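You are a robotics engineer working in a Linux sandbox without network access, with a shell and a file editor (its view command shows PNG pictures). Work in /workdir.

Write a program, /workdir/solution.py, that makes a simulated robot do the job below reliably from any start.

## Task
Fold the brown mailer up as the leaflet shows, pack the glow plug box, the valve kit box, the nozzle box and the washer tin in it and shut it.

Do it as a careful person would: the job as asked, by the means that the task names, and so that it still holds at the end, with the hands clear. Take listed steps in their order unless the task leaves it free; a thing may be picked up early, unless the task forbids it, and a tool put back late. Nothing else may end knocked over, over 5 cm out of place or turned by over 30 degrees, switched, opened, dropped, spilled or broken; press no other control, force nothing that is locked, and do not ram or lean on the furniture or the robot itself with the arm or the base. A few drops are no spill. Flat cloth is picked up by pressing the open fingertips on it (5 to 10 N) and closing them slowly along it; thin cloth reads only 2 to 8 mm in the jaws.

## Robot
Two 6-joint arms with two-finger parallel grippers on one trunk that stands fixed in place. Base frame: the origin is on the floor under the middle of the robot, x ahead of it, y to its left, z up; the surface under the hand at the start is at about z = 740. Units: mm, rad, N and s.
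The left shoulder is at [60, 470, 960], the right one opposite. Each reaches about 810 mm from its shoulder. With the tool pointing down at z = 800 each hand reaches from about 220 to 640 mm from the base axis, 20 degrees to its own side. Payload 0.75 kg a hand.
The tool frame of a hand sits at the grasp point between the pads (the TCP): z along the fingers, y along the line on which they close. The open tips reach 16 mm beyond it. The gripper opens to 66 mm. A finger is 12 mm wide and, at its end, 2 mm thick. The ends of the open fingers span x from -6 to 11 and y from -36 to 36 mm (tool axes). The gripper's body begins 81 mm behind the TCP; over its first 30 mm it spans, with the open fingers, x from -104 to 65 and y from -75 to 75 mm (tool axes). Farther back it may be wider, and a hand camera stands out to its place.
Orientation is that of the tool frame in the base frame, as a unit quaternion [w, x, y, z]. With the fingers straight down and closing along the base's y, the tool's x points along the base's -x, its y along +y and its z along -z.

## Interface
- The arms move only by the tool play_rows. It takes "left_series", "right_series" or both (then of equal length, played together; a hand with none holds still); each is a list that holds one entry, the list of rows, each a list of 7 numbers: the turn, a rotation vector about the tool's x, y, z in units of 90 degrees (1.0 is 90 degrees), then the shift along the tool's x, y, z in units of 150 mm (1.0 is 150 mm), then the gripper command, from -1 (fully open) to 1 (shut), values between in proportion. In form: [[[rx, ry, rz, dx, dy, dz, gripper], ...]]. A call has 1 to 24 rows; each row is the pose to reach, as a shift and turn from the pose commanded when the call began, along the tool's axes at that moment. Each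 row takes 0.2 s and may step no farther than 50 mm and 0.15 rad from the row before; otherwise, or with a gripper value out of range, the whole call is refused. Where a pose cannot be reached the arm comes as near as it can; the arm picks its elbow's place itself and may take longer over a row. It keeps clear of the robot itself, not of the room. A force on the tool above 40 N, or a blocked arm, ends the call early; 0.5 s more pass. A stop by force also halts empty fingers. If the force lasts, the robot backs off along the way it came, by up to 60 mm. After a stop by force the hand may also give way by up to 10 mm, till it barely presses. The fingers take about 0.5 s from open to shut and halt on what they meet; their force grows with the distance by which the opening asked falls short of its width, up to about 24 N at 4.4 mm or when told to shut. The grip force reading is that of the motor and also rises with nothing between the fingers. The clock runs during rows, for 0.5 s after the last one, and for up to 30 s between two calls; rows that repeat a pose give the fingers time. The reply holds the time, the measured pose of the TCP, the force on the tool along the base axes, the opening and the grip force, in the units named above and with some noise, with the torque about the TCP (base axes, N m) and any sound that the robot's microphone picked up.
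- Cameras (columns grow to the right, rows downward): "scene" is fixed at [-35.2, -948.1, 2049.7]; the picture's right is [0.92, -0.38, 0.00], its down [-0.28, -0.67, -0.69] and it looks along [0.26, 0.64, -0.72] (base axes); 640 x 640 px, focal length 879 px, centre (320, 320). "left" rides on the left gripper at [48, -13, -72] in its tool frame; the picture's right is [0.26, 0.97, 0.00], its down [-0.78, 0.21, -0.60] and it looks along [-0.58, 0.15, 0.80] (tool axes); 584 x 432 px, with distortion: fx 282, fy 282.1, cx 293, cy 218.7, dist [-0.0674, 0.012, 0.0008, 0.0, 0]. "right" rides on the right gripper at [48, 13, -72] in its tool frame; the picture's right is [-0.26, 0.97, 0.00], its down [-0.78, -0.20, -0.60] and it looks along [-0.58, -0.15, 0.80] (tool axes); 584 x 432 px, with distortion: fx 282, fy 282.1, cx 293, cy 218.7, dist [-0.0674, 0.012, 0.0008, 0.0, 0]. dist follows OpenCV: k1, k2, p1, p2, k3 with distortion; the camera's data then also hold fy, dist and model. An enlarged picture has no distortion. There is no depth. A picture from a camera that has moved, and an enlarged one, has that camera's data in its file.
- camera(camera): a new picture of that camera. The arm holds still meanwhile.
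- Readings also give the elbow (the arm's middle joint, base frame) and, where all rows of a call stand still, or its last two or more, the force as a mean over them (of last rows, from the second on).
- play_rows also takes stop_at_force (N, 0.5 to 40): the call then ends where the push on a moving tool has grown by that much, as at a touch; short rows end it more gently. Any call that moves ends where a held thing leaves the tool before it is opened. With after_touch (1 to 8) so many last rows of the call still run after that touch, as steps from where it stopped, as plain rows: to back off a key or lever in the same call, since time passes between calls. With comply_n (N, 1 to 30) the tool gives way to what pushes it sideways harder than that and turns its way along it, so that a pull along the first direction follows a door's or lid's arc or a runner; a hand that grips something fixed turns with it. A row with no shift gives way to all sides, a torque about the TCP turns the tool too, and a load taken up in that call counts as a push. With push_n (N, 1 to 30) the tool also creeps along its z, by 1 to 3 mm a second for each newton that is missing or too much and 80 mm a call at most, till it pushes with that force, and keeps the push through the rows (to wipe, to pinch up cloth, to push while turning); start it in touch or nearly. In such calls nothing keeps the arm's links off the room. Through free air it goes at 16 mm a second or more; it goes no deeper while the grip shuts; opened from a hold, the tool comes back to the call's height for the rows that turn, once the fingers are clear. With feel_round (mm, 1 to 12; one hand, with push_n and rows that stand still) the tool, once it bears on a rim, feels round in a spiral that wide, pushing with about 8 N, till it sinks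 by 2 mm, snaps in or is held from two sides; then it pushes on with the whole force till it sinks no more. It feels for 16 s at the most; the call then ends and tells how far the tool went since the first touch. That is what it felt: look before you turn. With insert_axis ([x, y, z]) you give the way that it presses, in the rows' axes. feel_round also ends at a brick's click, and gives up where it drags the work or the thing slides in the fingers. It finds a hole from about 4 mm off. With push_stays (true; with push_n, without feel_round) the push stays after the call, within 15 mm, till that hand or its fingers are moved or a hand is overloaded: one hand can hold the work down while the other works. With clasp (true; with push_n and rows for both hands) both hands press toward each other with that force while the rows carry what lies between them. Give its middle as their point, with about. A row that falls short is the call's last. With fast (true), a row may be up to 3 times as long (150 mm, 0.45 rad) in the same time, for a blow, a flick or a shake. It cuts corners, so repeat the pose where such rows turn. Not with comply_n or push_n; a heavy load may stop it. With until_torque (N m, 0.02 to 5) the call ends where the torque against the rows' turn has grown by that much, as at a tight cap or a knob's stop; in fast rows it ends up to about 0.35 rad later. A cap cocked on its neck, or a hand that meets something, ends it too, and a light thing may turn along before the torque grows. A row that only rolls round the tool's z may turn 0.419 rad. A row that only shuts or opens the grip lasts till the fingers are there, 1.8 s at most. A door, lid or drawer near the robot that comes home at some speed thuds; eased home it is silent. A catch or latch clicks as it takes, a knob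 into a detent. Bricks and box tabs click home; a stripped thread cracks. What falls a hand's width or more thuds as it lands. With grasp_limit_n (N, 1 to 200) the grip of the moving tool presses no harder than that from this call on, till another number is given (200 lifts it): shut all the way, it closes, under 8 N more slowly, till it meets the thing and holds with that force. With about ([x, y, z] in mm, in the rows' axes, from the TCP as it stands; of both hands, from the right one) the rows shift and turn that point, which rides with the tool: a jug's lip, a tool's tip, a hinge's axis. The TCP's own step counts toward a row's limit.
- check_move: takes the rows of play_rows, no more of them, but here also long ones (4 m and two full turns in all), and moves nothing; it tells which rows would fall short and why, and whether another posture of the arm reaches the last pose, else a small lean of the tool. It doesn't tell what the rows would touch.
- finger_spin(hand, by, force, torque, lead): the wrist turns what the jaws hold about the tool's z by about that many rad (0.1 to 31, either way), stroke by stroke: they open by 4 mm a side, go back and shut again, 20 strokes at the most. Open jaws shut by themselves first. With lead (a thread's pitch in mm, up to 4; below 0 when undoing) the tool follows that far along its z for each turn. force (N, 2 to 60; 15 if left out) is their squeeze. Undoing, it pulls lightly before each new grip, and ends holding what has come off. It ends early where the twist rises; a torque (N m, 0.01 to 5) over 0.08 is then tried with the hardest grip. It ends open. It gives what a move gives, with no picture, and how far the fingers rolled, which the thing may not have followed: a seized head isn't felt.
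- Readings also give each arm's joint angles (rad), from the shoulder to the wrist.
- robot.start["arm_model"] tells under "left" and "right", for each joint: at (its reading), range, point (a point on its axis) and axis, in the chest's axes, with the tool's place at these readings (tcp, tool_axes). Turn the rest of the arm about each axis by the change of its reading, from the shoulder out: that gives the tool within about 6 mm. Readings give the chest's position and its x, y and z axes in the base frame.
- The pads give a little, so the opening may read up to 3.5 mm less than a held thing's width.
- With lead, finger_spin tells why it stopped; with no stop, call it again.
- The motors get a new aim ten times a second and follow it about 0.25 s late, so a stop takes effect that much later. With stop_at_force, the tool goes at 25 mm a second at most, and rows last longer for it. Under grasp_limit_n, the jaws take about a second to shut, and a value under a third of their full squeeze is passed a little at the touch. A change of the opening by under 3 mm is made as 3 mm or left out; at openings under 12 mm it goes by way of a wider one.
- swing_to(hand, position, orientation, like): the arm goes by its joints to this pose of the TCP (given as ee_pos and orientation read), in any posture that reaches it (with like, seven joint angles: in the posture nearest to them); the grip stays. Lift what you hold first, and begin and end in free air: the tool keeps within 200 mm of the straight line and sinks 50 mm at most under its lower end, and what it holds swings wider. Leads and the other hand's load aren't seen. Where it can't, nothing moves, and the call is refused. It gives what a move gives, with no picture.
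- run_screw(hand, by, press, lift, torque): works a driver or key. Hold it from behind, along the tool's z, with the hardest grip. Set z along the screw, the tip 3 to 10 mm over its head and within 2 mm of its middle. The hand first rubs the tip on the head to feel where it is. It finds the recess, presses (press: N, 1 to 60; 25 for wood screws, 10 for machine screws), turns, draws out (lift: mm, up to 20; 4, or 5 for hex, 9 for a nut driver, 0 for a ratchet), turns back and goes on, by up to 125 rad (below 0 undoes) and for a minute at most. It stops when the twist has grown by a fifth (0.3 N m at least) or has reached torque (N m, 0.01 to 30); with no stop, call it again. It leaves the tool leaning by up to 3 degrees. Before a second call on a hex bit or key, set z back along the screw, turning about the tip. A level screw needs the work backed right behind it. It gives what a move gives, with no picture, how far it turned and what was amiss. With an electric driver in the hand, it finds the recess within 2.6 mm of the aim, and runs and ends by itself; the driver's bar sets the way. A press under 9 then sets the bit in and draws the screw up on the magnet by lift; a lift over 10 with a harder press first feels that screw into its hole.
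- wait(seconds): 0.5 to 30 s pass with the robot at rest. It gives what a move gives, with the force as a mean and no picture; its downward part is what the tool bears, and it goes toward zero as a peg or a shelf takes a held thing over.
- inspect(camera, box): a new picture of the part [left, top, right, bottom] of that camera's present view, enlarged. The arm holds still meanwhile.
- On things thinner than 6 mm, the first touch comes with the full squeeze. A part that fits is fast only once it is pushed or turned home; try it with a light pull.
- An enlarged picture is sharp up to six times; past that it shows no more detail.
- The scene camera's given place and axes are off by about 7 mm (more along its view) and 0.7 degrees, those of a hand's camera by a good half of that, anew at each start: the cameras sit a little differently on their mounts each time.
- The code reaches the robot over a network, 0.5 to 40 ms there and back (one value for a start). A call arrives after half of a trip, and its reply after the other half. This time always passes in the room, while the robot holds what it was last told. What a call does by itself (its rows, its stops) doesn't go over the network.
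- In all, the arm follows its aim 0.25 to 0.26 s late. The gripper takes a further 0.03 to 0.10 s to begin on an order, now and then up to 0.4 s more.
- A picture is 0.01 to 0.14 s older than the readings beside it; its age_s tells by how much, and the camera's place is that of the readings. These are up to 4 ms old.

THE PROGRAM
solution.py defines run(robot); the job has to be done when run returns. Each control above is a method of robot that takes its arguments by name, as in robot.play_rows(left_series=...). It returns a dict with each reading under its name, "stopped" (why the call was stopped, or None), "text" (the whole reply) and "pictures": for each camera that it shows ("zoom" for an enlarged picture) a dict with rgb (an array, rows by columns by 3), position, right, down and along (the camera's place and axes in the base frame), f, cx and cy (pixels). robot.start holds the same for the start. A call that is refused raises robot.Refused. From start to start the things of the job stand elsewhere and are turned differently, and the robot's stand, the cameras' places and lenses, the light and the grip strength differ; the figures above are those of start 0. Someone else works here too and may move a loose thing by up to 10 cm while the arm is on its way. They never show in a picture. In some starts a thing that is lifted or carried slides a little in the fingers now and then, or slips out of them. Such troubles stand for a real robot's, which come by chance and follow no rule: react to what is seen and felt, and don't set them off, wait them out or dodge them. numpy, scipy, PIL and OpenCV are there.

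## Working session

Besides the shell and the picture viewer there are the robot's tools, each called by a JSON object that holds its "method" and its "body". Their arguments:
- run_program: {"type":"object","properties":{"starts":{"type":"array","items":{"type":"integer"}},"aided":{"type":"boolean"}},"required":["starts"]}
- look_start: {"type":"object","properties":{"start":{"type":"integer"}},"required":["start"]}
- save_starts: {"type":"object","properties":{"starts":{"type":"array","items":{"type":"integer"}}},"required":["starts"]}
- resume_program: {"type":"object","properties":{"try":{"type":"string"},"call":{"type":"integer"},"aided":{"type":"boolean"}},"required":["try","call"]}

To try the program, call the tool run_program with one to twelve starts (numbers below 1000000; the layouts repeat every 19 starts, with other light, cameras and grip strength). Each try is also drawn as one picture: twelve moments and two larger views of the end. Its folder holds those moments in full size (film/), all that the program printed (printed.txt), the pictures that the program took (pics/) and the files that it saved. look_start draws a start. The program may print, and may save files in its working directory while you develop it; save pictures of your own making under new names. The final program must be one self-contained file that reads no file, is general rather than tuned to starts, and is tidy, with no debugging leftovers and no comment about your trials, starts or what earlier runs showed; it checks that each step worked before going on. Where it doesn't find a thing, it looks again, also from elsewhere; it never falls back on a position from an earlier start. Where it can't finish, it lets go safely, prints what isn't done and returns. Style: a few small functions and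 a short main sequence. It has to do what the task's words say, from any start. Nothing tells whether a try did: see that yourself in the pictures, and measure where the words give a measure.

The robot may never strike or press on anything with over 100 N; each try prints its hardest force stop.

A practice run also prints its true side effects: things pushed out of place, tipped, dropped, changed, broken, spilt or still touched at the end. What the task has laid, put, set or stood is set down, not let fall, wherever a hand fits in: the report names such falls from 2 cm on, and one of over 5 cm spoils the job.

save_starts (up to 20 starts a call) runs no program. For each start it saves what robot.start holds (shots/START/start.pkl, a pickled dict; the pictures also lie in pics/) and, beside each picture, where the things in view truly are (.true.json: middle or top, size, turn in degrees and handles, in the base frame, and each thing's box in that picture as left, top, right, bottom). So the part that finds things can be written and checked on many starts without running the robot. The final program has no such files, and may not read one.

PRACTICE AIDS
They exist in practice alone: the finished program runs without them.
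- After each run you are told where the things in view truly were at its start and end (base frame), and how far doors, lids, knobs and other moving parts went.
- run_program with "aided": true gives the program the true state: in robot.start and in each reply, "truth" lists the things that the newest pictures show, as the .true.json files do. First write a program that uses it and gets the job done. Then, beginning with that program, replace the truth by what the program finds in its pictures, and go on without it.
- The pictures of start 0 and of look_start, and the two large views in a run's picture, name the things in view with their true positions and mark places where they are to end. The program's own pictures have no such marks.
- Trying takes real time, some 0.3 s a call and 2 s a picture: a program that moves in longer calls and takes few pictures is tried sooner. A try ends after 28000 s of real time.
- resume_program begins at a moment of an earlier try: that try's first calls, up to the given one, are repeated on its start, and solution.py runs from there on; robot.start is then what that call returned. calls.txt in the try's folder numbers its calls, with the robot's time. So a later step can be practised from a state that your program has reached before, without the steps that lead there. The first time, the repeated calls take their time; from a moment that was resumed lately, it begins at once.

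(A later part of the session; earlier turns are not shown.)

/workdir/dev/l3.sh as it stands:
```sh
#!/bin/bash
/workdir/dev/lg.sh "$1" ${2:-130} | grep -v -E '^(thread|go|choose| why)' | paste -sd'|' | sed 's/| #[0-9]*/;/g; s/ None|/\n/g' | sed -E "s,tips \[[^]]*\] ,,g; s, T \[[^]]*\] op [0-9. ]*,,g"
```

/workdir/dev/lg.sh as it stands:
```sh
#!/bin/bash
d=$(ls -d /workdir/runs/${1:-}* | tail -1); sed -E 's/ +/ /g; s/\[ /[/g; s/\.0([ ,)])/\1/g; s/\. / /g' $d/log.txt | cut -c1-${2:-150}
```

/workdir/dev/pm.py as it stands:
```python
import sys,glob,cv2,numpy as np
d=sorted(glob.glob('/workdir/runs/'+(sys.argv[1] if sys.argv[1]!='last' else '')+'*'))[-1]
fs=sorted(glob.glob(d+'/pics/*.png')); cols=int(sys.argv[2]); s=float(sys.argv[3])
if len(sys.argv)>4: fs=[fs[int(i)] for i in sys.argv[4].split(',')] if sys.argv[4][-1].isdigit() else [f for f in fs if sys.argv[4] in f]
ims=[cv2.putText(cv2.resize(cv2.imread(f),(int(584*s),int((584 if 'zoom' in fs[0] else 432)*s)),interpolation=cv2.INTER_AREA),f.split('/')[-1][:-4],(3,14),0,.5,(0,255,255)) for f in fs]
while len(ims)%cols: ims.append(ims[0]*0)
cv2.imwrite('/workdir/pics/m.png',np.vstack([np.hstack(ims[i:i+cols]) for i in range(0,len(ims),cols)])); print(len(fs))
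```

{"method": "resume_program", "body": {"try": "080_start0", "call": 679, "aided": true}}

```text
start 0: the program ran to its end; ended at 1539 s after 55 calls; force stops 0; side effects: none; picture: runs/082_start0/film.png
truly, at the start (base frame, mm): brown mailer middle [368.0, 226.0, 741.0], turned -86.0 degrees; glow plug box middle [544.0, -130.0, 762.0], turned -83.0 degrees; brown mailer inside top [372.0, 227.0, 743.0], turned -86.0 degrees; valve kit box middle [478.0, -105.0, 761.0], turned -83.0 degrees; nozzle box middle [362.0, -106.0, 762.0], turned -89.0 degrees; washer tin middle [418.0, -182.0, 761.0], turned -86.0 degrees; spares board middle [452.0, -137.0, 746.0], turned -86.0 degrees; blue cloth middle [396.0, -345.0, 758.0], its own corners [[513.0, -305.0, 751.0], [476.0, -386.0, 741.0], [299.0, -335.0, 741.0], [396.0, -254.0, 748.0]], 26% lying open; brown mailer right front ear middle [294.0, 108.0, 741.0], turned to -0.0 degrees (shut 90.0, open 0.0); brown mailer right outer wall middle [376.0, 104.0, 741.0], turned to -0.0 degrees (shut 90.0, open 0.0); brown mailer right wall top middle [378.0, 72.0, 741.0], turned to 0.0 degrees (shut 90.0, open 0.0); brown mailer front wall middle [285.0, 221.0, 741.0], turned to 0.0 degrees (shut 90.0, open 0.0); brown mailer right inner wall middle [380.0, 40.0, 741.0], turned to 0.0 degrees (shut 90.0, open 0.0); brown mailer right back ear middle [456.0, 118.0, 741.0], turned to 0.0 degrees (shut 90.0, open 0.0); brown mailer back wall middle [451.0, 232.0, 741.0], turned to -0.0 degrees (shut 90.0, open 0.0); brown mailer left front ear middle [279.0, 335.0, 741.0], turned to -0.0 degrees (shut 90.0, open 0.0)
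truly, at the end (base frame, mm): brown mailer middle [424.0, 213.0, 741.0], turned -66.0 degrees; glow plug box middle [452.0, 226.0, 753.0], turned 115.0 degrees; brown mailer inside top [428.0, 214.0, 743.0], turned -66.0 degrees; valve kit box middle [381.0, 258.0, 752.0], turned 24.0 degrees; nozzle box middle [428.0, 149.0, 753.0], turned 24.0 degrees; washer tin middle [414.0, 207.0, 752.0], turned -147.0 degrees; brown mailer left wall top middle [387.0, 295.0, 799.0], turned to 93.6 degrees (shut 90.0, open 0.0); blue cloth middle [396.0, -345.0, 758.0], its own corners [[513.0, -305.0, 751.0], [476.0, -386.0, 741.0], [299.0, -335.0, 741.0], [396.0, -254.0, 748.0]], 26% lying open; orange t-shirt middle [367.0, 603.0, 783.0], its own corners (two of the hem, then the upper outer ends) [[249.0, 595.0, 749.0], [405.0, 622.0, 745.0], [277.0, 481.0, 756.0], [284.0, 678.0, 749.0]], the middle of its top edge [500.0, 541.0, 746.0], 14% lying open; brown mailer tuck flap middle [379.0, 192.0, 865.0], turned to 54.1 degrees (shut 90.0, open 0.0); brown mailer left outer wall middle [385.0, 298.0, 771.0], turned to 89.5 degrees (shut 90.0, open 0.0); brown mailer left inner wall middle [388.0, 291.0, 771.0], turned to 85.6 degrees (shut 90.0, open 0.0); brown mailer lid middle [437.0, 219.0, 835.0], turned to 46.4 degrees (shut 90.0, open 0.0); laundry tray middle [375.0, 596.0, 762.0], turned -86.0 degrees; brown mailer front wall middle [375.0, 190.0, 770.0], turned to 90.3 degrees (shut 90.0, open 0.0); brown mailer back wall middle [473.0, 235.0, 771.0], turned to 91.2 degrees (shut 90.0, open 0.0)
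truly, parts that move: brown mailer right front ear turns from 90 (shut) to 0 (open) degrees: -0 at the start, -0 to 89.5 on the way, 89.5 at the end; brown mailer right outer wall turns from 90 (shut) to 0 (open) degrees: -0 at the start, -0 to 89.6 on the way, 89.6 at the end; brown mailer right wall top turns from 90 (shut) to 0 (open) degrees: 0 at the start, 0 to 80.9 on the way, 80.9 at the end; brown mailer front wall turns from 90 (shut) to 0 (open) degrees: 0 at the start, 0 to 90.3 on the way, 90.3 at the end; brown mailer right inner wall turns from 90 (shut) to 0 (open) degrees: 0 at the start, 0 to 98.3 on the way, 98.3 at the end; brown mailer right back ear turns from 90 (shut) to 0 (open) degrees: 0 at the start, 0 to 0 on the way, 0 at the end; brown mailer back wall turns from 90 (shut) to 0 (open) degrees: -0 at the start, -0 to 91.3 on the way, 91.2 at the end; brown mailer left front ear turns from 90 (shut) to 0 (open) degrees: -0 at the start, -0 to -0 on the way, -0 at the end
```

```bash
cd /workdir/dev; ./l3.sh "" 160 | sed -E 's/\|@[0-9]+//g; s/ (gl|va|no|wa)[xyz]=[-0-9]*//g; s/ err \[[^]]*\]//g'; python3 pm.py last 2 0.8 zoom 2>&1 | tail -1
```

```text
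 #680 TF=34 RLW=95 RWT=81 LWT=94 FW=90 RIW=98 LIW=86 ROW=90 BW=91 x=409 y=211 z=741 yaw=24; LLW=94|gauge flap 39 1.8 33.6|look 0.59 207 [26.6 5.1 4.4] 3.6; LOW=90|gauge flap 45 -0.1 33.6|look 0.64 188 [3 2.1 1.8] -1.0|gauge flap 24 -0.5 33.6|look 0.62 247 [-2.2 2.8 -4.8] 0.2; LBE=90|gauge flap 45 15.1 33.6|look 0.54 282 [7.2 -2 2.7] 0.9|clearance 47 0.01|look 0.37 67 [-1.7 -0.4 0.3] -0.8; L=3; TF=44 L=8; TF=50 L=10; TF=71; TF=102 L=5; TF=54 L=1|gauge lid 0 53.3 1.2|gauge flap 66 17.9 54.3|look 0.68 355 [-3.5 -0.7 -1 ] -0.9|== mark flap 702
@704|look 0.83 62 [-1.5 0.1 -2 ] 0.2; TF=69 L=9|pinch 1515.4 [10.6 0.3 167.7] F [6.4 -6.5 1.7]; TF=75 L=39|pinch 1517.8 [-38.8 0.2 127.4] F [1.4 0.8 5.5]| TXT 712 1519.9 ['stopped in row 5 (left hand): the held thing left the tool; the commanded pose is now the measured one'] stopped in row 5 (left hand): the hel; TF=87 L=52 RFE=90 x=414; TF=80 x=418|pinch 1521.4 [-40.6 -3.8 105.2] F [-4.2 4.1 3.8]; L=60 x=424|pinch 1522.8 [-41.8 -5.8 89.4] F [-0.1 -0.9 4.1]; TF=77 L=66|pinch 1524.1 [-45 -5.8 77.5] F [-0.4 -1.6 3.8]; TF=62|pinch 1525.5 [-57.6 -6.3 75.6] F [-1.4 1 -1.9]; TF=54 L=72|pinch 1526.8 [-68.7 -7.2 73.4] F [-2.4 6.7 3.3]; L=78|pinch 1528.1 [-73.8 -6.9 74.2] F [-5.5 8.9 9.3]|pinch 1529.6 [-73.9 -6.9 74.9] F [-3.7 4.5 17 ]|pinch 1530.9 [-74 -6.8 75.2] F [-2.9 4.2 16.7]|pinch 1532.2 [-74 -6.8 75.2] F [-2.8 3.9 16.5]; L=46|== mark shut 734 None
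2
```

```bash
cd /workdir/dev; wc -l *.py *.sh; cat mk.sh fk.sh lg.sh l3.sh
```

```text
    24 a2.py
    27 a3.py
    24 a4.py
    29 a5.py
    27 a6.py
   189 base.py
   118 dbg.py
    36 e1.py
    20 e10.py
    21 e11.py
    39 e12.py
    29 e2.py
    20 e3.py
    20 e4.py
    17 e5.py
    24 e6.py
    27 e7.py
    25 e8.py
    31 e9.py
    56 fake.py
   309 fold.py
    55 items.py
   155 job.py
    26 kin0.py
    88 lib0.py
    55 lid.py
     9 m1.py
    11 m10.py
    10 m11.py
     3 m12.py
     4 m13.py
     4 m14.py
    19 m15.py
     8 m16.py
     6 m17.py
    20 m2.py
     9 m3.py
    12 m4.py
    14 m5.py
     4 m6.py
     8 m7.py
    11 m8.py
    12 m9.py
    15 maps.py
    18 maps2.py
    17 mont.py
    18 off.py
   225 old_fold.py
     7 ov.py
   132 pack.py
   130 plan.py
     7 pm.py
    28 reh.py
   276 see.py
    30 sides.py
     4 t1.py
    18 t10.py
    19 t2.py
    18 t3.py
    30 t4.py
     6 t5.py
    30 t6.py
    12 t7.py
     3 t8.py
     9 t9.py
    67 vis0.py
     2 fk.sh
     2 l2.sh
     2 l3.sh
     2 lg.sh
     6 mk.sh
  2788 total
#!/bin/bash
# mk.sh main.py [run mark]
cd /workdir/dev; cat base.py see.py job.py plan.py fold.py sides.py items.py $(ls pack.py lid.py 2>/dev/null | sort -r) dbg.py $1 > /workdir/solution.py
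if [ -n "$2" ]; then d=$(ls -d /workdir/runs/$2* | head -1); python3 -c "
import json; s=json.load(open('$d/mark_$3.json')); open('/workdir/solution.py','a').write('\nSTATE = %r\n'%s); print('$(basename $d)', s['n'])"; fi
python3 -m py_compile /workdir/solution.py; rm -rf /workdir/__pycache__
#!/bin/bash
cd /workdir/dev; python3 fake.py ${1:-0}; sed -E 's/ +/ /g; s/\[ /[/g' /tmp/fk/log.txt | grep -Ev "^(\{|look|go|cal)" | cut -c1-${2:-260}
#!/bin/bash
d=$(ls -d /workdir/runs/${1:-}* | tail -1); sed -E 's/ +/ /g; s/\[ /[/g; s/\.0([ ,)])/\1/g; s/\. / /g' $d/log.txt | cut -c1-${2:-150}
#!/bin/bash
/workdir/dev/lg.sh "$1" ${2:-130} | grep -v -E '^(thread|go|choose| why)' | paste -sd'|' | sed 's/| #[0-9]*/;/g; s/ None|/\n/g' | sed -E "s,tips \[[^]]*\] ,,g; s, T \[[^]]*\] op [0-9. ]*,,g"
```

```bash
cd /workdir/dev; cat base.py see.py
```

```text
import re
from contextlib import suppress
from itertools import product

import cv2
import numpy as np
from scipy import ndimage
from scipy.optimize import least_squares
from scipy.spatial.distance import cdist
from scipy.spatial.transform import Rotation, Slerp

TABLE, BOARD = 740.0, 752.0
TIP = np.array([3.0, 0.0, 15.5])
UP = np.array([0.0, 0.0, 1.0])
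REST = np.array([300.0, 440.0, 1020.0])
FINGER = np.array([[x, y, z] for z, xs, ys in ((0, (-6, 6), (0, 2.5)), (-70, (-28, 28), (0, 26))) for x in xs for y in ys], float)
DOWN = np.diag([-1.0, 1.0, -1.0])
GIVE = np.array([10.0, 3.35, 3.0, 15.0, 12.0, 70.0]) * 1e-3


class Failed(Exception):
    """A step that could not be done."""


def vec(*a):
    return np.array(a, float)


def turn(v):
    return Rotation.from_rotvec(v).as_matrix()


def rotvec(R):
    return Rotation.from_matrix(R).as_rotvec()


def Rz(deg):
    c, s = np.cos(np.radians(deg)), np.sin(np.radians(deg))
    return np.array([[c, -s, 0], [s, c, 0], [0, 0, 1]])


def Rx(deg):
    return Rz(deg)[[2, 0, 1]][:, [2, 0, 1]]


def Ry(deg):
    return Rz(deg)[[1, 2, 0]][:, [1, 2, 0]]


def cross(a, b):
    return a[..., [1, 2, 0]] * b[..., [2, 0, 1]] - a[..., [2, 0, 1]] * b[..., [1, 2, 0]]


class Arm:
    """One arm. Poses are those of the point between the fingertips, corrected by the joints' zero errors."""

    def __init__(self, name, start):
        model, six = start["arm_model"][name], [0, 1, 3, 4, 5, 6]
        chest = vec(*start["chest position"])
        self.name, self.side = name, 1 if name == "left" else -1
        self.q0, self.limits = np.array(model["at"])[six], np.array(model["range"])[six]
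        self.points, axes = np.array(model["point"])[six] + chest, np.array(model["axis"], float)[six]
        self.axes = axes / np.linalg.norm(axes, axis=1)[:, None]
        self.R0 = Rotation.from_matrix(np.array(model["tool_axes"]).T).as_matrix()
        self.p0 = np.array(model["tcp"]) + chest + self.R0 @ TIP
        self.zero, self.offset, self.lean, self.load = np.zeros(6), np.zeros(3), np.zeros(6), np.zeros(3)
        tip, _, _, (_, shoulder, elbow, _, wrist, _) = self.chain(np.zeros(6))
        upper = elbow - shoulder
        self.wrist, self.links = tip - wrist, (np.linalg.norm(upper), np.linalg.norm(wrist - elbow), np.arctan2(upper[0], upper[2]))
        self.read(start)
        self.resync()
        view = View(start["pictures"][name])
        self.mount = self.lens = (self.R0.T @ (view.p - self.p0), self.R0.T @ view.R)

    def read(self, reply):
        R = Rotation.from_quat(np.roll(reply[self.name + "_orientation"], -1)).as_matrix()
        self.reply, self.tcp, self.opening = reply, (vec(*reply[self.name + "_ee_pos"]), R), reply[self.name + "_opening"]
        self.raw = self.solve(self.tcp[0] + R @ TIP + self.offset, R, np.delete(reply[self.name + "_joint angles"], 2))[0]

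    def resync(self):
        self.cmd, self.aim, self.load, self.gap, self.halted = self.tcp, self.q, np.zeros(3), self.opening, True

    @property
    def q(self):
        return self.raw + self.zero

    @property
    def pose(self):
        return self.chain(self.q)[:2]

    def chain(self, q):
        """Tip position, tool axes, joint axes and joint points."""
        R, t, axes, points = np.eye(3), np.zeros(3), [], []
        for E, axis, point in zip(turn(self.axes * (q - self.q0)[:, None]), self.axes, self.points):
            axes.append(R @ axis)
            points.append(R @ point + t)
            t, R = t + R @ (point - E @ point), R @ E
        return R @ self.p0 + t + self.offset, R @ self.R0, np.array(axes), np.array(points) + self.offset

    def eye(self, q):
        """Place and axes of the hand's camera."""
        p, R = self.chain(q)[:2]
        return p + R @ self.lens[0], R @ self.lens[1]

    def solve(self, p, R, q=None):
        """Joint angles for a pose or for many, with the wrist bent as in q, and the least room (rad) that they leave."""
        (x, y, z), (upper, fore, crook) = (p - R @ self.wrist - self.points[1] - self.offset).T, self.links
        bend, s = (x * x + y * y + z * z - upper ** 2 - fore ** 2) / (2 * upper * fore), 1 if q is None or q[4] >= 0 else -1
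        bearing, elbow = np.arctan2(y, x), np.arccos(np.clip(bend, -1, 1))
        rise = np.arctan2(np.hypot(x, y), z) - np.arctan2(fore * np.sin(elbow), upper + fore * np.cos(elbow))
        M = (turn(np.multiply.outer(-rise - elbow, (0, 1, 0))) @ turn(np.multiply.outer(-bearing, UP)) @ R).T
        q = vec(-self.side * bearing, rise - crook, elbow + crook, -self.side * np.arctan2(s * M[2, 1], s * M[2, 0]),
                s * np.arccos(np.clip(M[2, 2], -1, 1)), -self.side * np.arctan2(s * M[1, 2], -s * M[0, 2])).T
        low, high = self.limits.T + self.zero
        return q, np.minimum(np.minimum(q - low, high - q).min(-1), elbow - 0.2 + np.minimum(0, 1 - bend))

    def order(self, q, load):
        """The TCP pose to command so that the sagging, sticking joints end at q and press with load."""
        p, R, axes, points = self.chain(q)
        weight = lambda at, kg: -9.81e-3 * kg * cross(axes, at - points)[:, 2]
        torque = (weight((points[1] + points[2]) / 2, 0.8) * vec(0, 1, 0, 0, 0, 0)
                  + weight((points[2] + points[4]) / 2, 0.75) * vec(0, 1, 1, 0, 0, 0)
                  + weight(p - R @ vec(13, 0, 130), 0.9) - cross(axes, p - points) @ load / 1000)
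        sag = GIVE * torque + vec(0, -0.0037, 0, 0, -0.001, 0)
        friction = vec(4.6, 3 + 1.25 * abs(torque[1]), 7.6, 2, 2, 5) * 1e-3
        p, R = self.chain(q - self.zero - sag + friction * self.lean)[:2]
        return p - R @ TIP - self.offset, R


class Rig:
    """Both arms and the calls that move them."""

    def __init__(self, robot):
        self.robot, self.heard = robot, ""
        self.left, self.right = self.arms = [Arm(name, robot.start) for name in ("left", "right")]

    def take(self, reply):
        for arm in self.arms:
            arm.read(reply)
        self.heard += reply["text"]
        return reply

    def trace(self, arm, ways, step, q=None):
        """Joint angles, opening and load for each row along waypoints (position, axes, opening, load)."""
        q = arm.aim if q is None else q
        (p, R), gap, load, rows = arm.chain(q)[:2], arm.gap, arm.load, []
        for way in ways:
            p1, R1, gap1, load1 = [b if a is None else a for a, b in zip((*way, *[None] * 4), (p, R, gap, load))]
            d = rotvec(R.T @ R1)
            n = int(max(1, np.ceil(np.linalg.norm(p1 - p) / step), np.ceil(np.linalg.norm(d) / min(0.11, step / 90)),
                        np.ceil(np.linalg.norm(load1 - load) / 8)))
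            for f in np.arange(1, n + 1) / n:
                before, (q, room) = q, arm.solve(p + (p1 - p) * f, R @ turn(d * f), q)
                if room < 0.03 or np.abs(q - before).max() > 0.8:
                    raise Failed(f"the {arm.name} hand cannot reach {np.round(p1)}")
                rows.append((q, gap + (gap1 - gap) * f, load + (load1 - load) * f))
            p, R, gap, load = p1, R1, gap1, load1
        return rows

    def play(self, arm, rows, **options):
        """Runs rows of joint angles, opening and load."""
        while rows:
            (p0, R0), out = arm.cmd, []
            rows = [(arm.aim, arm.gap, arm.load)] * arm.halted + rows
            for q, arm.gap, arm.load in rows[:24]:
                arm.lean, arm.aim, arm.halted = np.clip(arm.lean + (q - arm.aim) / 0.002, -1, 1), q, False
                p, R = arm.cmd = arm.order(q, arm.load)
                out.append(np.r_[rotvec(R0.T @ R) / (np.pi / 2), R0.T @ (p - p0) / 150, np.clip(1 - arm.gap / 33, -1, 1)].tolist())
            reply = self.take(self.robot.play_rows(**{arm.name + "_series": [out]}, **options))
            let_slip = re.search(r"row (\d+).*left the tool", reply["stopped"] or "")
            if reply["stopped"] or "out of reach" in reply["text"]:
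                arm.resync()
                if not let_slip:
                    raise Failed(f"the {arm.name} hand was stopped ({reply['stopped'] or 'out of reach'})")
            rows = rows[max(1, int(let_slip[1]) - 1) if let_slip else 24:]

    def move(self, arm, *ways, step=30, rest=0, **options):
        rows = self.trace(arm, ways, step)
        self.play(arm, rows + rows[-1:] * rest, **options)

    def swing(self, arm, p, R, like=None):
        """Goes by the joints to a pose in free air."""
        q, room = arm.solve(p, R, like)
        if room < 0.03:
            raise Failed(f"the {arm.name} hand cannot reach {np.round(p)}")
        arm.lean, arm.aim, arm.load = np.sign(q - arm.q), q, np.zeros(3)
        p, R = arm.cmd = arm.order(q, arm.load)
        self.take(self.robot.swing_to(hand=arm.name, position=p.tolist(), like=np.insert(q, 2, 0).tolist(),
                                      orientation=np.roll(Rotation.from_matrix(R).as_quat(), 1).tolist()))


def panels():
    """The blank's panels: parent, a point on the crease, the way from the crease to the far edge, and the outline."""
    def both(half):
        return half + [(x, -y) for x, y in half[::-1]]

    found = {"base": (None, (0, 0), (1, 0), both([(-54, 93), (54, 93)])),
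             "front": ("base", (-54, 0), (-1, 0), both([(-112, 11), (-112, 91), (-54, 91)])),
             "back": ("base", (54, 0), (1, 0), both([(54, 91), (112, 91)])),
             "lid": ("back", (112, 0), (1, 0), both([(112, 83), (217, 83)])),
             "flap": ("lid", (217, 0), (1, 0), both([(217, 78), (250, 78), (263, 73), (268.5, 60)]))}
    ear = [(57, 90), (57, 141.5), (94, 141.5), (108, 116), (109.5, 90)]
    for s, side in ((1, "L"), (-1, "R")):
        for name, parent, x, y, outline in (
                ("front ear", "front", -83, 90, [(-x, y) for x, y in ear]), ("back ear", "back", 83, 90, ear),
                ("wing", "lid", 175, 82, [(113, 82), (121, 101), (132, 113), (145, 124), (158, 132), (193, 132), (209.5, 82)]),
                ("outer", "base", 0, 93, [(-55.5, 93), (-55.5, 151), (55.5, 151), (55.5, 93)]),
                ("top", "outer" + side, 0, 151, [(-55.5, 151), (-52, 158), (52, 158), (55.5, 151)]),
                ("inner", "top" + side, 0, 158, [(-51.5, 158), (-49, 216.5), (49, 216.5), (51.5, 158)])):
            found[name + side] = (parent, (x, s * y), (0, s), [(x, s * y) for x, y in outline])
    return {name: (parent, vec(*at, 1.5), vec(*way, 0), cv2.convexHull(np.array(outline, "f4"))[:, 0].astype(float))
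            for name, (parent, at, way, outline) in found.items()}


def rims(step=4):
    """Points along every panel's outline, with the outward direction and the panel's number."""
    rows = []
    for k, (_, _, _, outline) in enumerate(PANELS.values()):
        for a, b in zip(outline, np.roll(outline, -1, 0)):
            length = np.linalg.norm(b - a)
            t, n = (b - a) / length, max(1, int((length - 3) / step))
            rows += [(*(a + t * (1.5 + f * (length - 3))), 1.5, t[1], -t[0], 0, k) for f in (np.arange(n) + 0.5) / n]
    rows = np.array(rows)
    x, y = np.abs(rows[:, :2]).T
    rows = rows[~((rows[:, 0] < -111) & (y < 13) | (y > 216) & (x > 15) & (x < 41))]
    return rows[:, :3], rows[:, 3:6], rows[:, 6].astype(int)


PANELS = panels()
NAMES = list(PANELS)
RIM, RIM_OUT, RIM_PANEL = rims()


def width(name):
    """How far a panel reaches from its crease."""
    _, at, way, outline = PANELS[name]
    return ((outline - at[:2]) @ way[:2]).max()


class Mailer:
    """The place and axes of the mailer's base and the angle of each crease."""

    def __init__(self, p, R, angles=None):
        self.p, self.R, self.angles = p, R, dict(angles or dict.fromkeys(NAMES, 0.0))

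    @property
    def bearing(self):
        return np.degrees(np.arctan2(self.R[1, 0], self.R[0, 0]))

    def at(self, x, y, z=0.0):
        return self.p + self.R @ vec(x, y, z)

    def bent(self, changes):
        """The mailer with other angles at some creases, and shifted or turned by the changes dx, dy and turn."""
        angles = {**self.angles, **changes}
        return Mailer(self.p + vec(angles.pop("dx", 0), angles.pop("dy", 0), 0), Rz(angles.pop("turn", 0)) @ self.R, angles)

    def frames(self):
        """For each panel the turn and shift that take it from the flat blank into the room."""
        found = {"base": (self.R, self.at(0, 0))}
        folds = turn([cross(way, UP) * np.radians(self.angles[name]) for name, (_, _, way, _) in PANELS.items()])
        for E, (name, (parent, crease, _, _)) in zip(folds[1:], list(PANELS.items())[1:]):
            R, t = found[parent]
            found[name] = (R @ E, t + R @ (crease - E @ crease))
        return np.array([f[0] for f in found.values()]), np.array([f[1] for f in found.values()])

    def frame(self, name):
        """A panel's point on its crease and its axes: away from the crease, along it, and out of the inner face."""
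        parent, at, way, _ = PANELS[name]
        R, t = (a[NAMES.index(name)] for a in self.frames())
        return R @ at + t, R @ np.c_[way, cross(UP, way), UP]

    def rim(self, eye):
        """The outline points on the faces turned to the eye, their outward directions and the faces' normals."""
        R, t = (a[RIM_PANEL] for a in self.frames())
        P, normal = np.einsum("nij,nj->ni", R, RIM) + t, R[:, :, 2]
        normal = normal * np.sign(((eye - P) * normal).sum(1))[:, None]
        return P + 1.5 * normal, np.einsum("nij,nj->ni", R, RIM_OUT), normal

    def meets(self, eye, P):
        """How far along the lines of sight through P the first panel lies (1 is at P)."""
        first = np.full(len(P), np.inf)
        for R, t, (_, _, _, outline) in zip(*self.frames(), PANELS.values()):
            e, d = (eye - t) @ R, (P - eye) @ R
            f = (1.5 + 1.5 * np.sign(e[2]) - e[2]) / (d[:, 2] + 1e-9)
            hit, side = (e + f[:, None] * d)[:, None, :2] - outline, np.roll(outline, -1, 0) - outline
            inside = (side[:, 0] * hit[..., 1] - side[:, 1] * hit[..., 0] > 0).all(1) & (f > 0)
            first = np.where(inside, np.minimum(first, f), first)
        return first


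class View:
    """A picture and the place it was taken from."""

    def __init__(self, picture, pose=None):
        self.picture = picture
        axes = Rotation.from_matrix(np.c_[picture["right"], picture["down"], picture["along"]]).as_matrix()
        self.p, self.R = pose or (vec(*picture["position"]), axes)
        self.rgb = cv2.GaussianBlur(picture["rgb"].astype("f4"), (0, 0), 0.7) + 8
        self.red = np.clip(np.log(self.rgb[..., 0] / self.rgb[..., 1]), -0.2, 0.25)
        glare = np.clip((self.rgb[..., 0] - 245) / 12, 0, 1) * np.clip((255 - self.rgb[..., 2]) / 25, 0, 1)
        self.red = np.where(glare > 0, np.maximum(self.red, 0.2 * glare), self.red).astype("f4")
        self.free = np.ones(self.red.shape, "f4")

    def project(self, P, pose=None):
        p, R = pose or (self.p, self.R)
        c, C = self.picture, (P - p) @ R
        x, y = C[..., 0] / np.maximum(C[..., 2], 1), C[..., 1] / np.maximum(C[..., 2], 1)
        k1, k2, p1, p2, k3 = c.get("dist", np.zeros(5))
        r = np.minimum(x * x + y * y, 3)
        f = 1 + r * (k1 + r * (k2 + r * k3))
        x, y = x * f + 2 * p1 * x * y + p2 * (r + 2 * x * x), y * f + p1 * (r + 2 * y * y) + 2 * p2 * x * y
        return np.stack([c["cx"] + c["f"] * x - 0.5, c["cy"] + c.get("fy", c["f"]) * y - 0.5], -1)

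    def hide_fingers(self, p, R, opening):
        for s in (1, -1):
            corners = p + (FINGER * vec(1, s, 1) + vec(0, s * opening / 2, 0)) @ R.T
            hull = cv2.convexHull(self.project(corners).clip(-3000, 3000).astype("i4"))
            cv2.fillConvexPoly(self.free, hull, 0)
        self.free = cv2.erode(self.free, np.ones((17, 17)))

    def chart(self, middle, half, cell, z=TABLE):
        """The pixels that show a square of the level plane z; rows run along x and columns along y."""
        g = np.arange(-half, half, cell)
        return self.project(np.stack(np.broadcast_arrays(middle[0] + g[:, None], middle[1] + g, z), -1))


def sample(image, uv):
    uv = np.asarray(uv, "f4").reshape(len(uv), -1, 2)
    return cv2.remap(image, uv[..., 0], uv[..., 1], cv2.INTER_LINEAR)


def largest(mask):
    labels = ndimage.label(mask)[0]
    return labels == 1 + np.bincount(labels.ravel(), minlength=2)[1:].argmax()


def visible(view, mailer, among=slice(None)):
    """Which outline points can be seen, and which of them stand against something else than card."""
    P, out, normal = (a[among] for a in mailer.rim(view.p))
    ray = (P - view.p) / np.linalg.norm(P - view.p, axis=1)[:, None]
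    slant = -(ray * normal).sum(1)
    seen = (sample(view.free, view.project(P))[:, 0] > 0.99) & (mailer.meets(view.p, P) > 0.985) & (slant > 0.15)
    behind = mailer.meets(view.p, P + out * (4 / np.maximum(slant, 0.4))[:, None])
    return seen & (behind > 1.04), np.isinf(behind)


def edges(view, mailer, reach, panels=range(len(NAMES))):
    """Searches across the outline for the picture's edge: its pixels, their normals and how clear it is."""
    index = np.flatnonzero(np.isin(RIM_PANEL, panels))
    seen, clear = visible(view, mailer, index)
    index, clear = (a[seen & (clear | (reach <= 4))] for a in (index, clear))
    P, out, normal = (a[index] for a in mailer.rim(view.p))
    if len(index) < 5:
        return index, P[:, :2], P[:, :2], np.zeros(len(index))
    uv = view.project(P)
    t = view.project(P + cross(out, normal)) - uv
    n = t[:, ::-1] * (1, -1) / np.linalg.norm(t, axis=1)[:, None]
    n *= np.sign((n * (view.project(P + out) - uv)).sum(1))[:, None]
    s = np.arange(-reach - 3.5, reach + 3.6, 0.5)
    line = uv[:, None] + s[:, None] * n[:, None]
    rgb, red, free, s = sample(view.rgb, line), sample(view.red, line), sample(view.free, line), s[7:-7]
    a, b = rgb[:, 5:-9], rgb[:, 9:-5]
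    step = np.linalg.norm(a - b, axis=2) / (np.linalg.norm(rgb[:, 2:-12] + rgb[:, 12:-2], axis=2) + 100) * 2
    gate = np.where(clear[:, None], np.clip((red[:, :-14] - red[:, 14:]) / 0.2, 0, 1), 0.6)
    score = step * gate * free[:, :-14] * free[:, 14:] * (1 - 0.3 * (s / reach) ** 2)
    i, k = np.arange(len(index)), score.argmax(1).clip(1, len(s) - 2)
    bend = np.minimum(step[i, k - 1] - 2 * step[i, k] + step[i, k + 1], -1e-6)
    shift = s[k] + np.clip(0.25 * (step[i, k - 1] - step[i, k + 1]) / bend, -0.3, 0.3)
    return index, uv + shift[:, None] * n, n, np.clip(score[i, k] / 0.06 - 0.6, 0, 1)


def settle(misses, x, weight, noise):
    """A robust Gauss-Newton step on parameters of unit spread; gives them and the misses that remain."""
    e = misses(x)
    J = np.stack([(misses(x + d) - e) / 1e-3 for d in np.eye(len(x)) * 1e-3], 1)
    for _ in range(4):
        w = weight / (1 + (e / noise) ** 2) ** 2 / (2 * noise) ** 2
        d = -np.linalg.solve(J.T @ (J * w[:, None]) + np.eye(len(x)), J.T @ (w * e) + x)
        x, e = x + d, e + J @ d
    return x, e


def fit(view, first, doubts, reaches, spread=(20, 20, 1.5, 0.005, 0.005, 0.1)):
    """Moves the mailer and the creases named in doubts (degrees) till the outline lies on the picture's edges."""
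    spread = np.r_[spread, list(doubts.values())]
    x = np.zeros(len(spread))

    def model(x):
        x = x * spread
        angles = {**first.angles, **{name: first.angles[name] + d for name, d in zip(doubts, x[6:])}}
        return Mailer(first.p + x[:3], turn(x[3:6]) @ first.R, angles)

    for reach in reaches:
        index, uv, n, weight = edges(view, model(x), reach)
        x, e = settle(lambda x: ((view.project(model(x).rim(view.p)[0][index]) - uv) * n).sum(1), x, weight, max(reach / 4, 0.6))
    view.matched = (index, (weight > 0.3) & (np.abs(e) < 1.5))
    return model(x), view.matched[1].sum() / max(len(index), 30)


def fit_lens(arm, pictures):
    """Finds how the camera truly sits on the hand from the outline of the open fingers."""
    view, spread = View({**pictures[0], "rgb": np.max([p["rgb"] for p in pictures], 0)}), np.repeat([3.5, 0.005], 3)
    lines = (((-5, 0, 0), (10, 0, 0), 0.15, 0.85), ((5, 2.4, 0), (0.21, 0.4, -1), 2, 30), ((-5, 0, 0), (-0.35, 0.09, -1), 2, 30))
    P, along = np.array([[(vec(*p) + vec(0, arm.opening / 2, 0) + k * vec(*d)) * (1, s, 1), vec(*d) * (1, s, 1)]
                         for s in (1, -1) for p, d, a, b in lines for k in np.linspace(a, b, 9)]).transpose(1, 0, 2)
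    x, lens = np.zeros(6), lambda x: (arm.mount[0] + x[:3] * spread[:3], turn(x[3:] * spread[3:]) @ arm.mount[1])
    for reach in (40, 25, 15, 8, 4, 3, 2):
        uv = view.project(P, lens(x))
        n = (view.project(P + along / 10, lens(x)) - uv)[:, ::-1] * (1, -1)
        n *= (np.sign((n * (uv - uv.reshape(2, -1, 2).mean(1).repeat(27, 0))).sum(1)) / np.linalg.norm(n, axis=1))[:, None]
        s = np.arange(-reach - 1, reach + 1.1, 0.25)
        light = sample(view.rgb.max(2), uv[:, None] + s[:, None] * n[:, None])
        rise = light[:, 8:] - light[:, :-8]
        uv = uv + s[4:-4][rise.argmax(1), None] * n
        x, e = settle(lambda x: ((view.project(P, lens(x)) - uv) * n).sum(1), x, rise.max(1) > 15, max(reach / 4, 0.4))
    if (np.abs(e) < 1).mean() < 0.7:
        raise Failed(f"the {arm.name} fingers were not found in the picture")
    arm.lens = lens(x)


def search(view, mailer, middle, half, turns):
    """Where the mailer's flat parts match the red-to-green steps of the table's plane best."""
    uv = view.chart(middle, half + 300, 4, TABLE + 3)
    chart, known = sample(view.red, uv), sample(view.free, uv)
    chart = cv2.GaussianBlur((np.where(np.abs(chart) > 0.249, 0.1, chart) * known).astype("f4"), (0, 0), 1.2)
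    level, sky, best = Mailer(np.zeros(3), np.eye(3), mailer.angles), vec(0, 0, 1e5), (-np.inf,)
    P, out, _ = level.rim(sky)
    lone = np.isinf(level.meets(sky, P + 7 * out)) & (P[:, 2] < 6)
    for angle in turns:
        pattern = np.zeros((151, 151), "f4")
        for sign in (1, -1):
            np.add.at(pattern, tuple(np.round(((P - sign * 7 * out)[lone] @ Rz(angle).T)[:, :2] / 4 + 75).astype(int).T), sign)
        match = cv2.matchTemplate(chart, pattern, cv2.TM_CCORR)
        i, j = np.unravel_index(match.argmax(), match.shape)
        best = max(best, (match[i, j], middle[0] - half + 4 * i, middle[1] - half + 4 * j, angle))
    return Mailer(vec(*best[1:3], TABLE), Rz(best[3]), mailer.angles)


def locate(view, mailer, half, turns):
    """The place nearby at which the outline of the mailer, folded as it is, has red within and green without."""
    seen, clear = visible(view, mailer)
    (P, out, _), red = (a[seen & clear][::2] for a in mailer.rim(view.p)), cv2.GaussianBlur(view.red, (0, 0), 2)
    shifts, best = np.array(list(product(*[np.arange(-half, half + 1, 6)] * 2, [0]))), (-np.inf, 0, 0)
    for angle in turns:
        within, without = (view.project((P + d * out - mailer.p) @ Rz(angle).T + mailer.p + shifts[:, None]) for d in (-5, 5))
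        score = ((sample(red, within) - sample(red, without)) * sample(view.free, within) * sample(view.free, without)).sum(1)
        best = max(best, (score.max(), score.argmax(), angle))
    return Mailer(mailer.p + shifts[best[1]], Rz(best[2]) @ mailer.R, mailer.angles)


def borne_by(name):
    """The numbers of the panels that turn with a crease."""
    return [NAMES.index(name)] + [k for child, panel in PANELS.items() if panel[0] == name for k in borne_by(child)]


def gauge(view, mailer, name):
    """The angle of a crease at which its panels' outline lies best on the picture's edges, and how well."""
    def score(angle):
        bent = mailer.bent({name: angle})
        index, uv, n, weight = edges(view, bent, 4, borne_by(name))
        miss = ((view.project(bent.rim(view.p)[0][index]) - uv) * n).sum(1)
        return (weight[1:] * (np.abs(np.diff(miss)) < 0.7) * (np.abs(miss[1:]) < 3.3) - 0.35).sum() - abs(angle - mailer.angles[name]) / 40

    return max((score(angle), angle) for angle in np.arange(0, min(130, mailer.angles[name] + 40), 3.0))[::-1]
```

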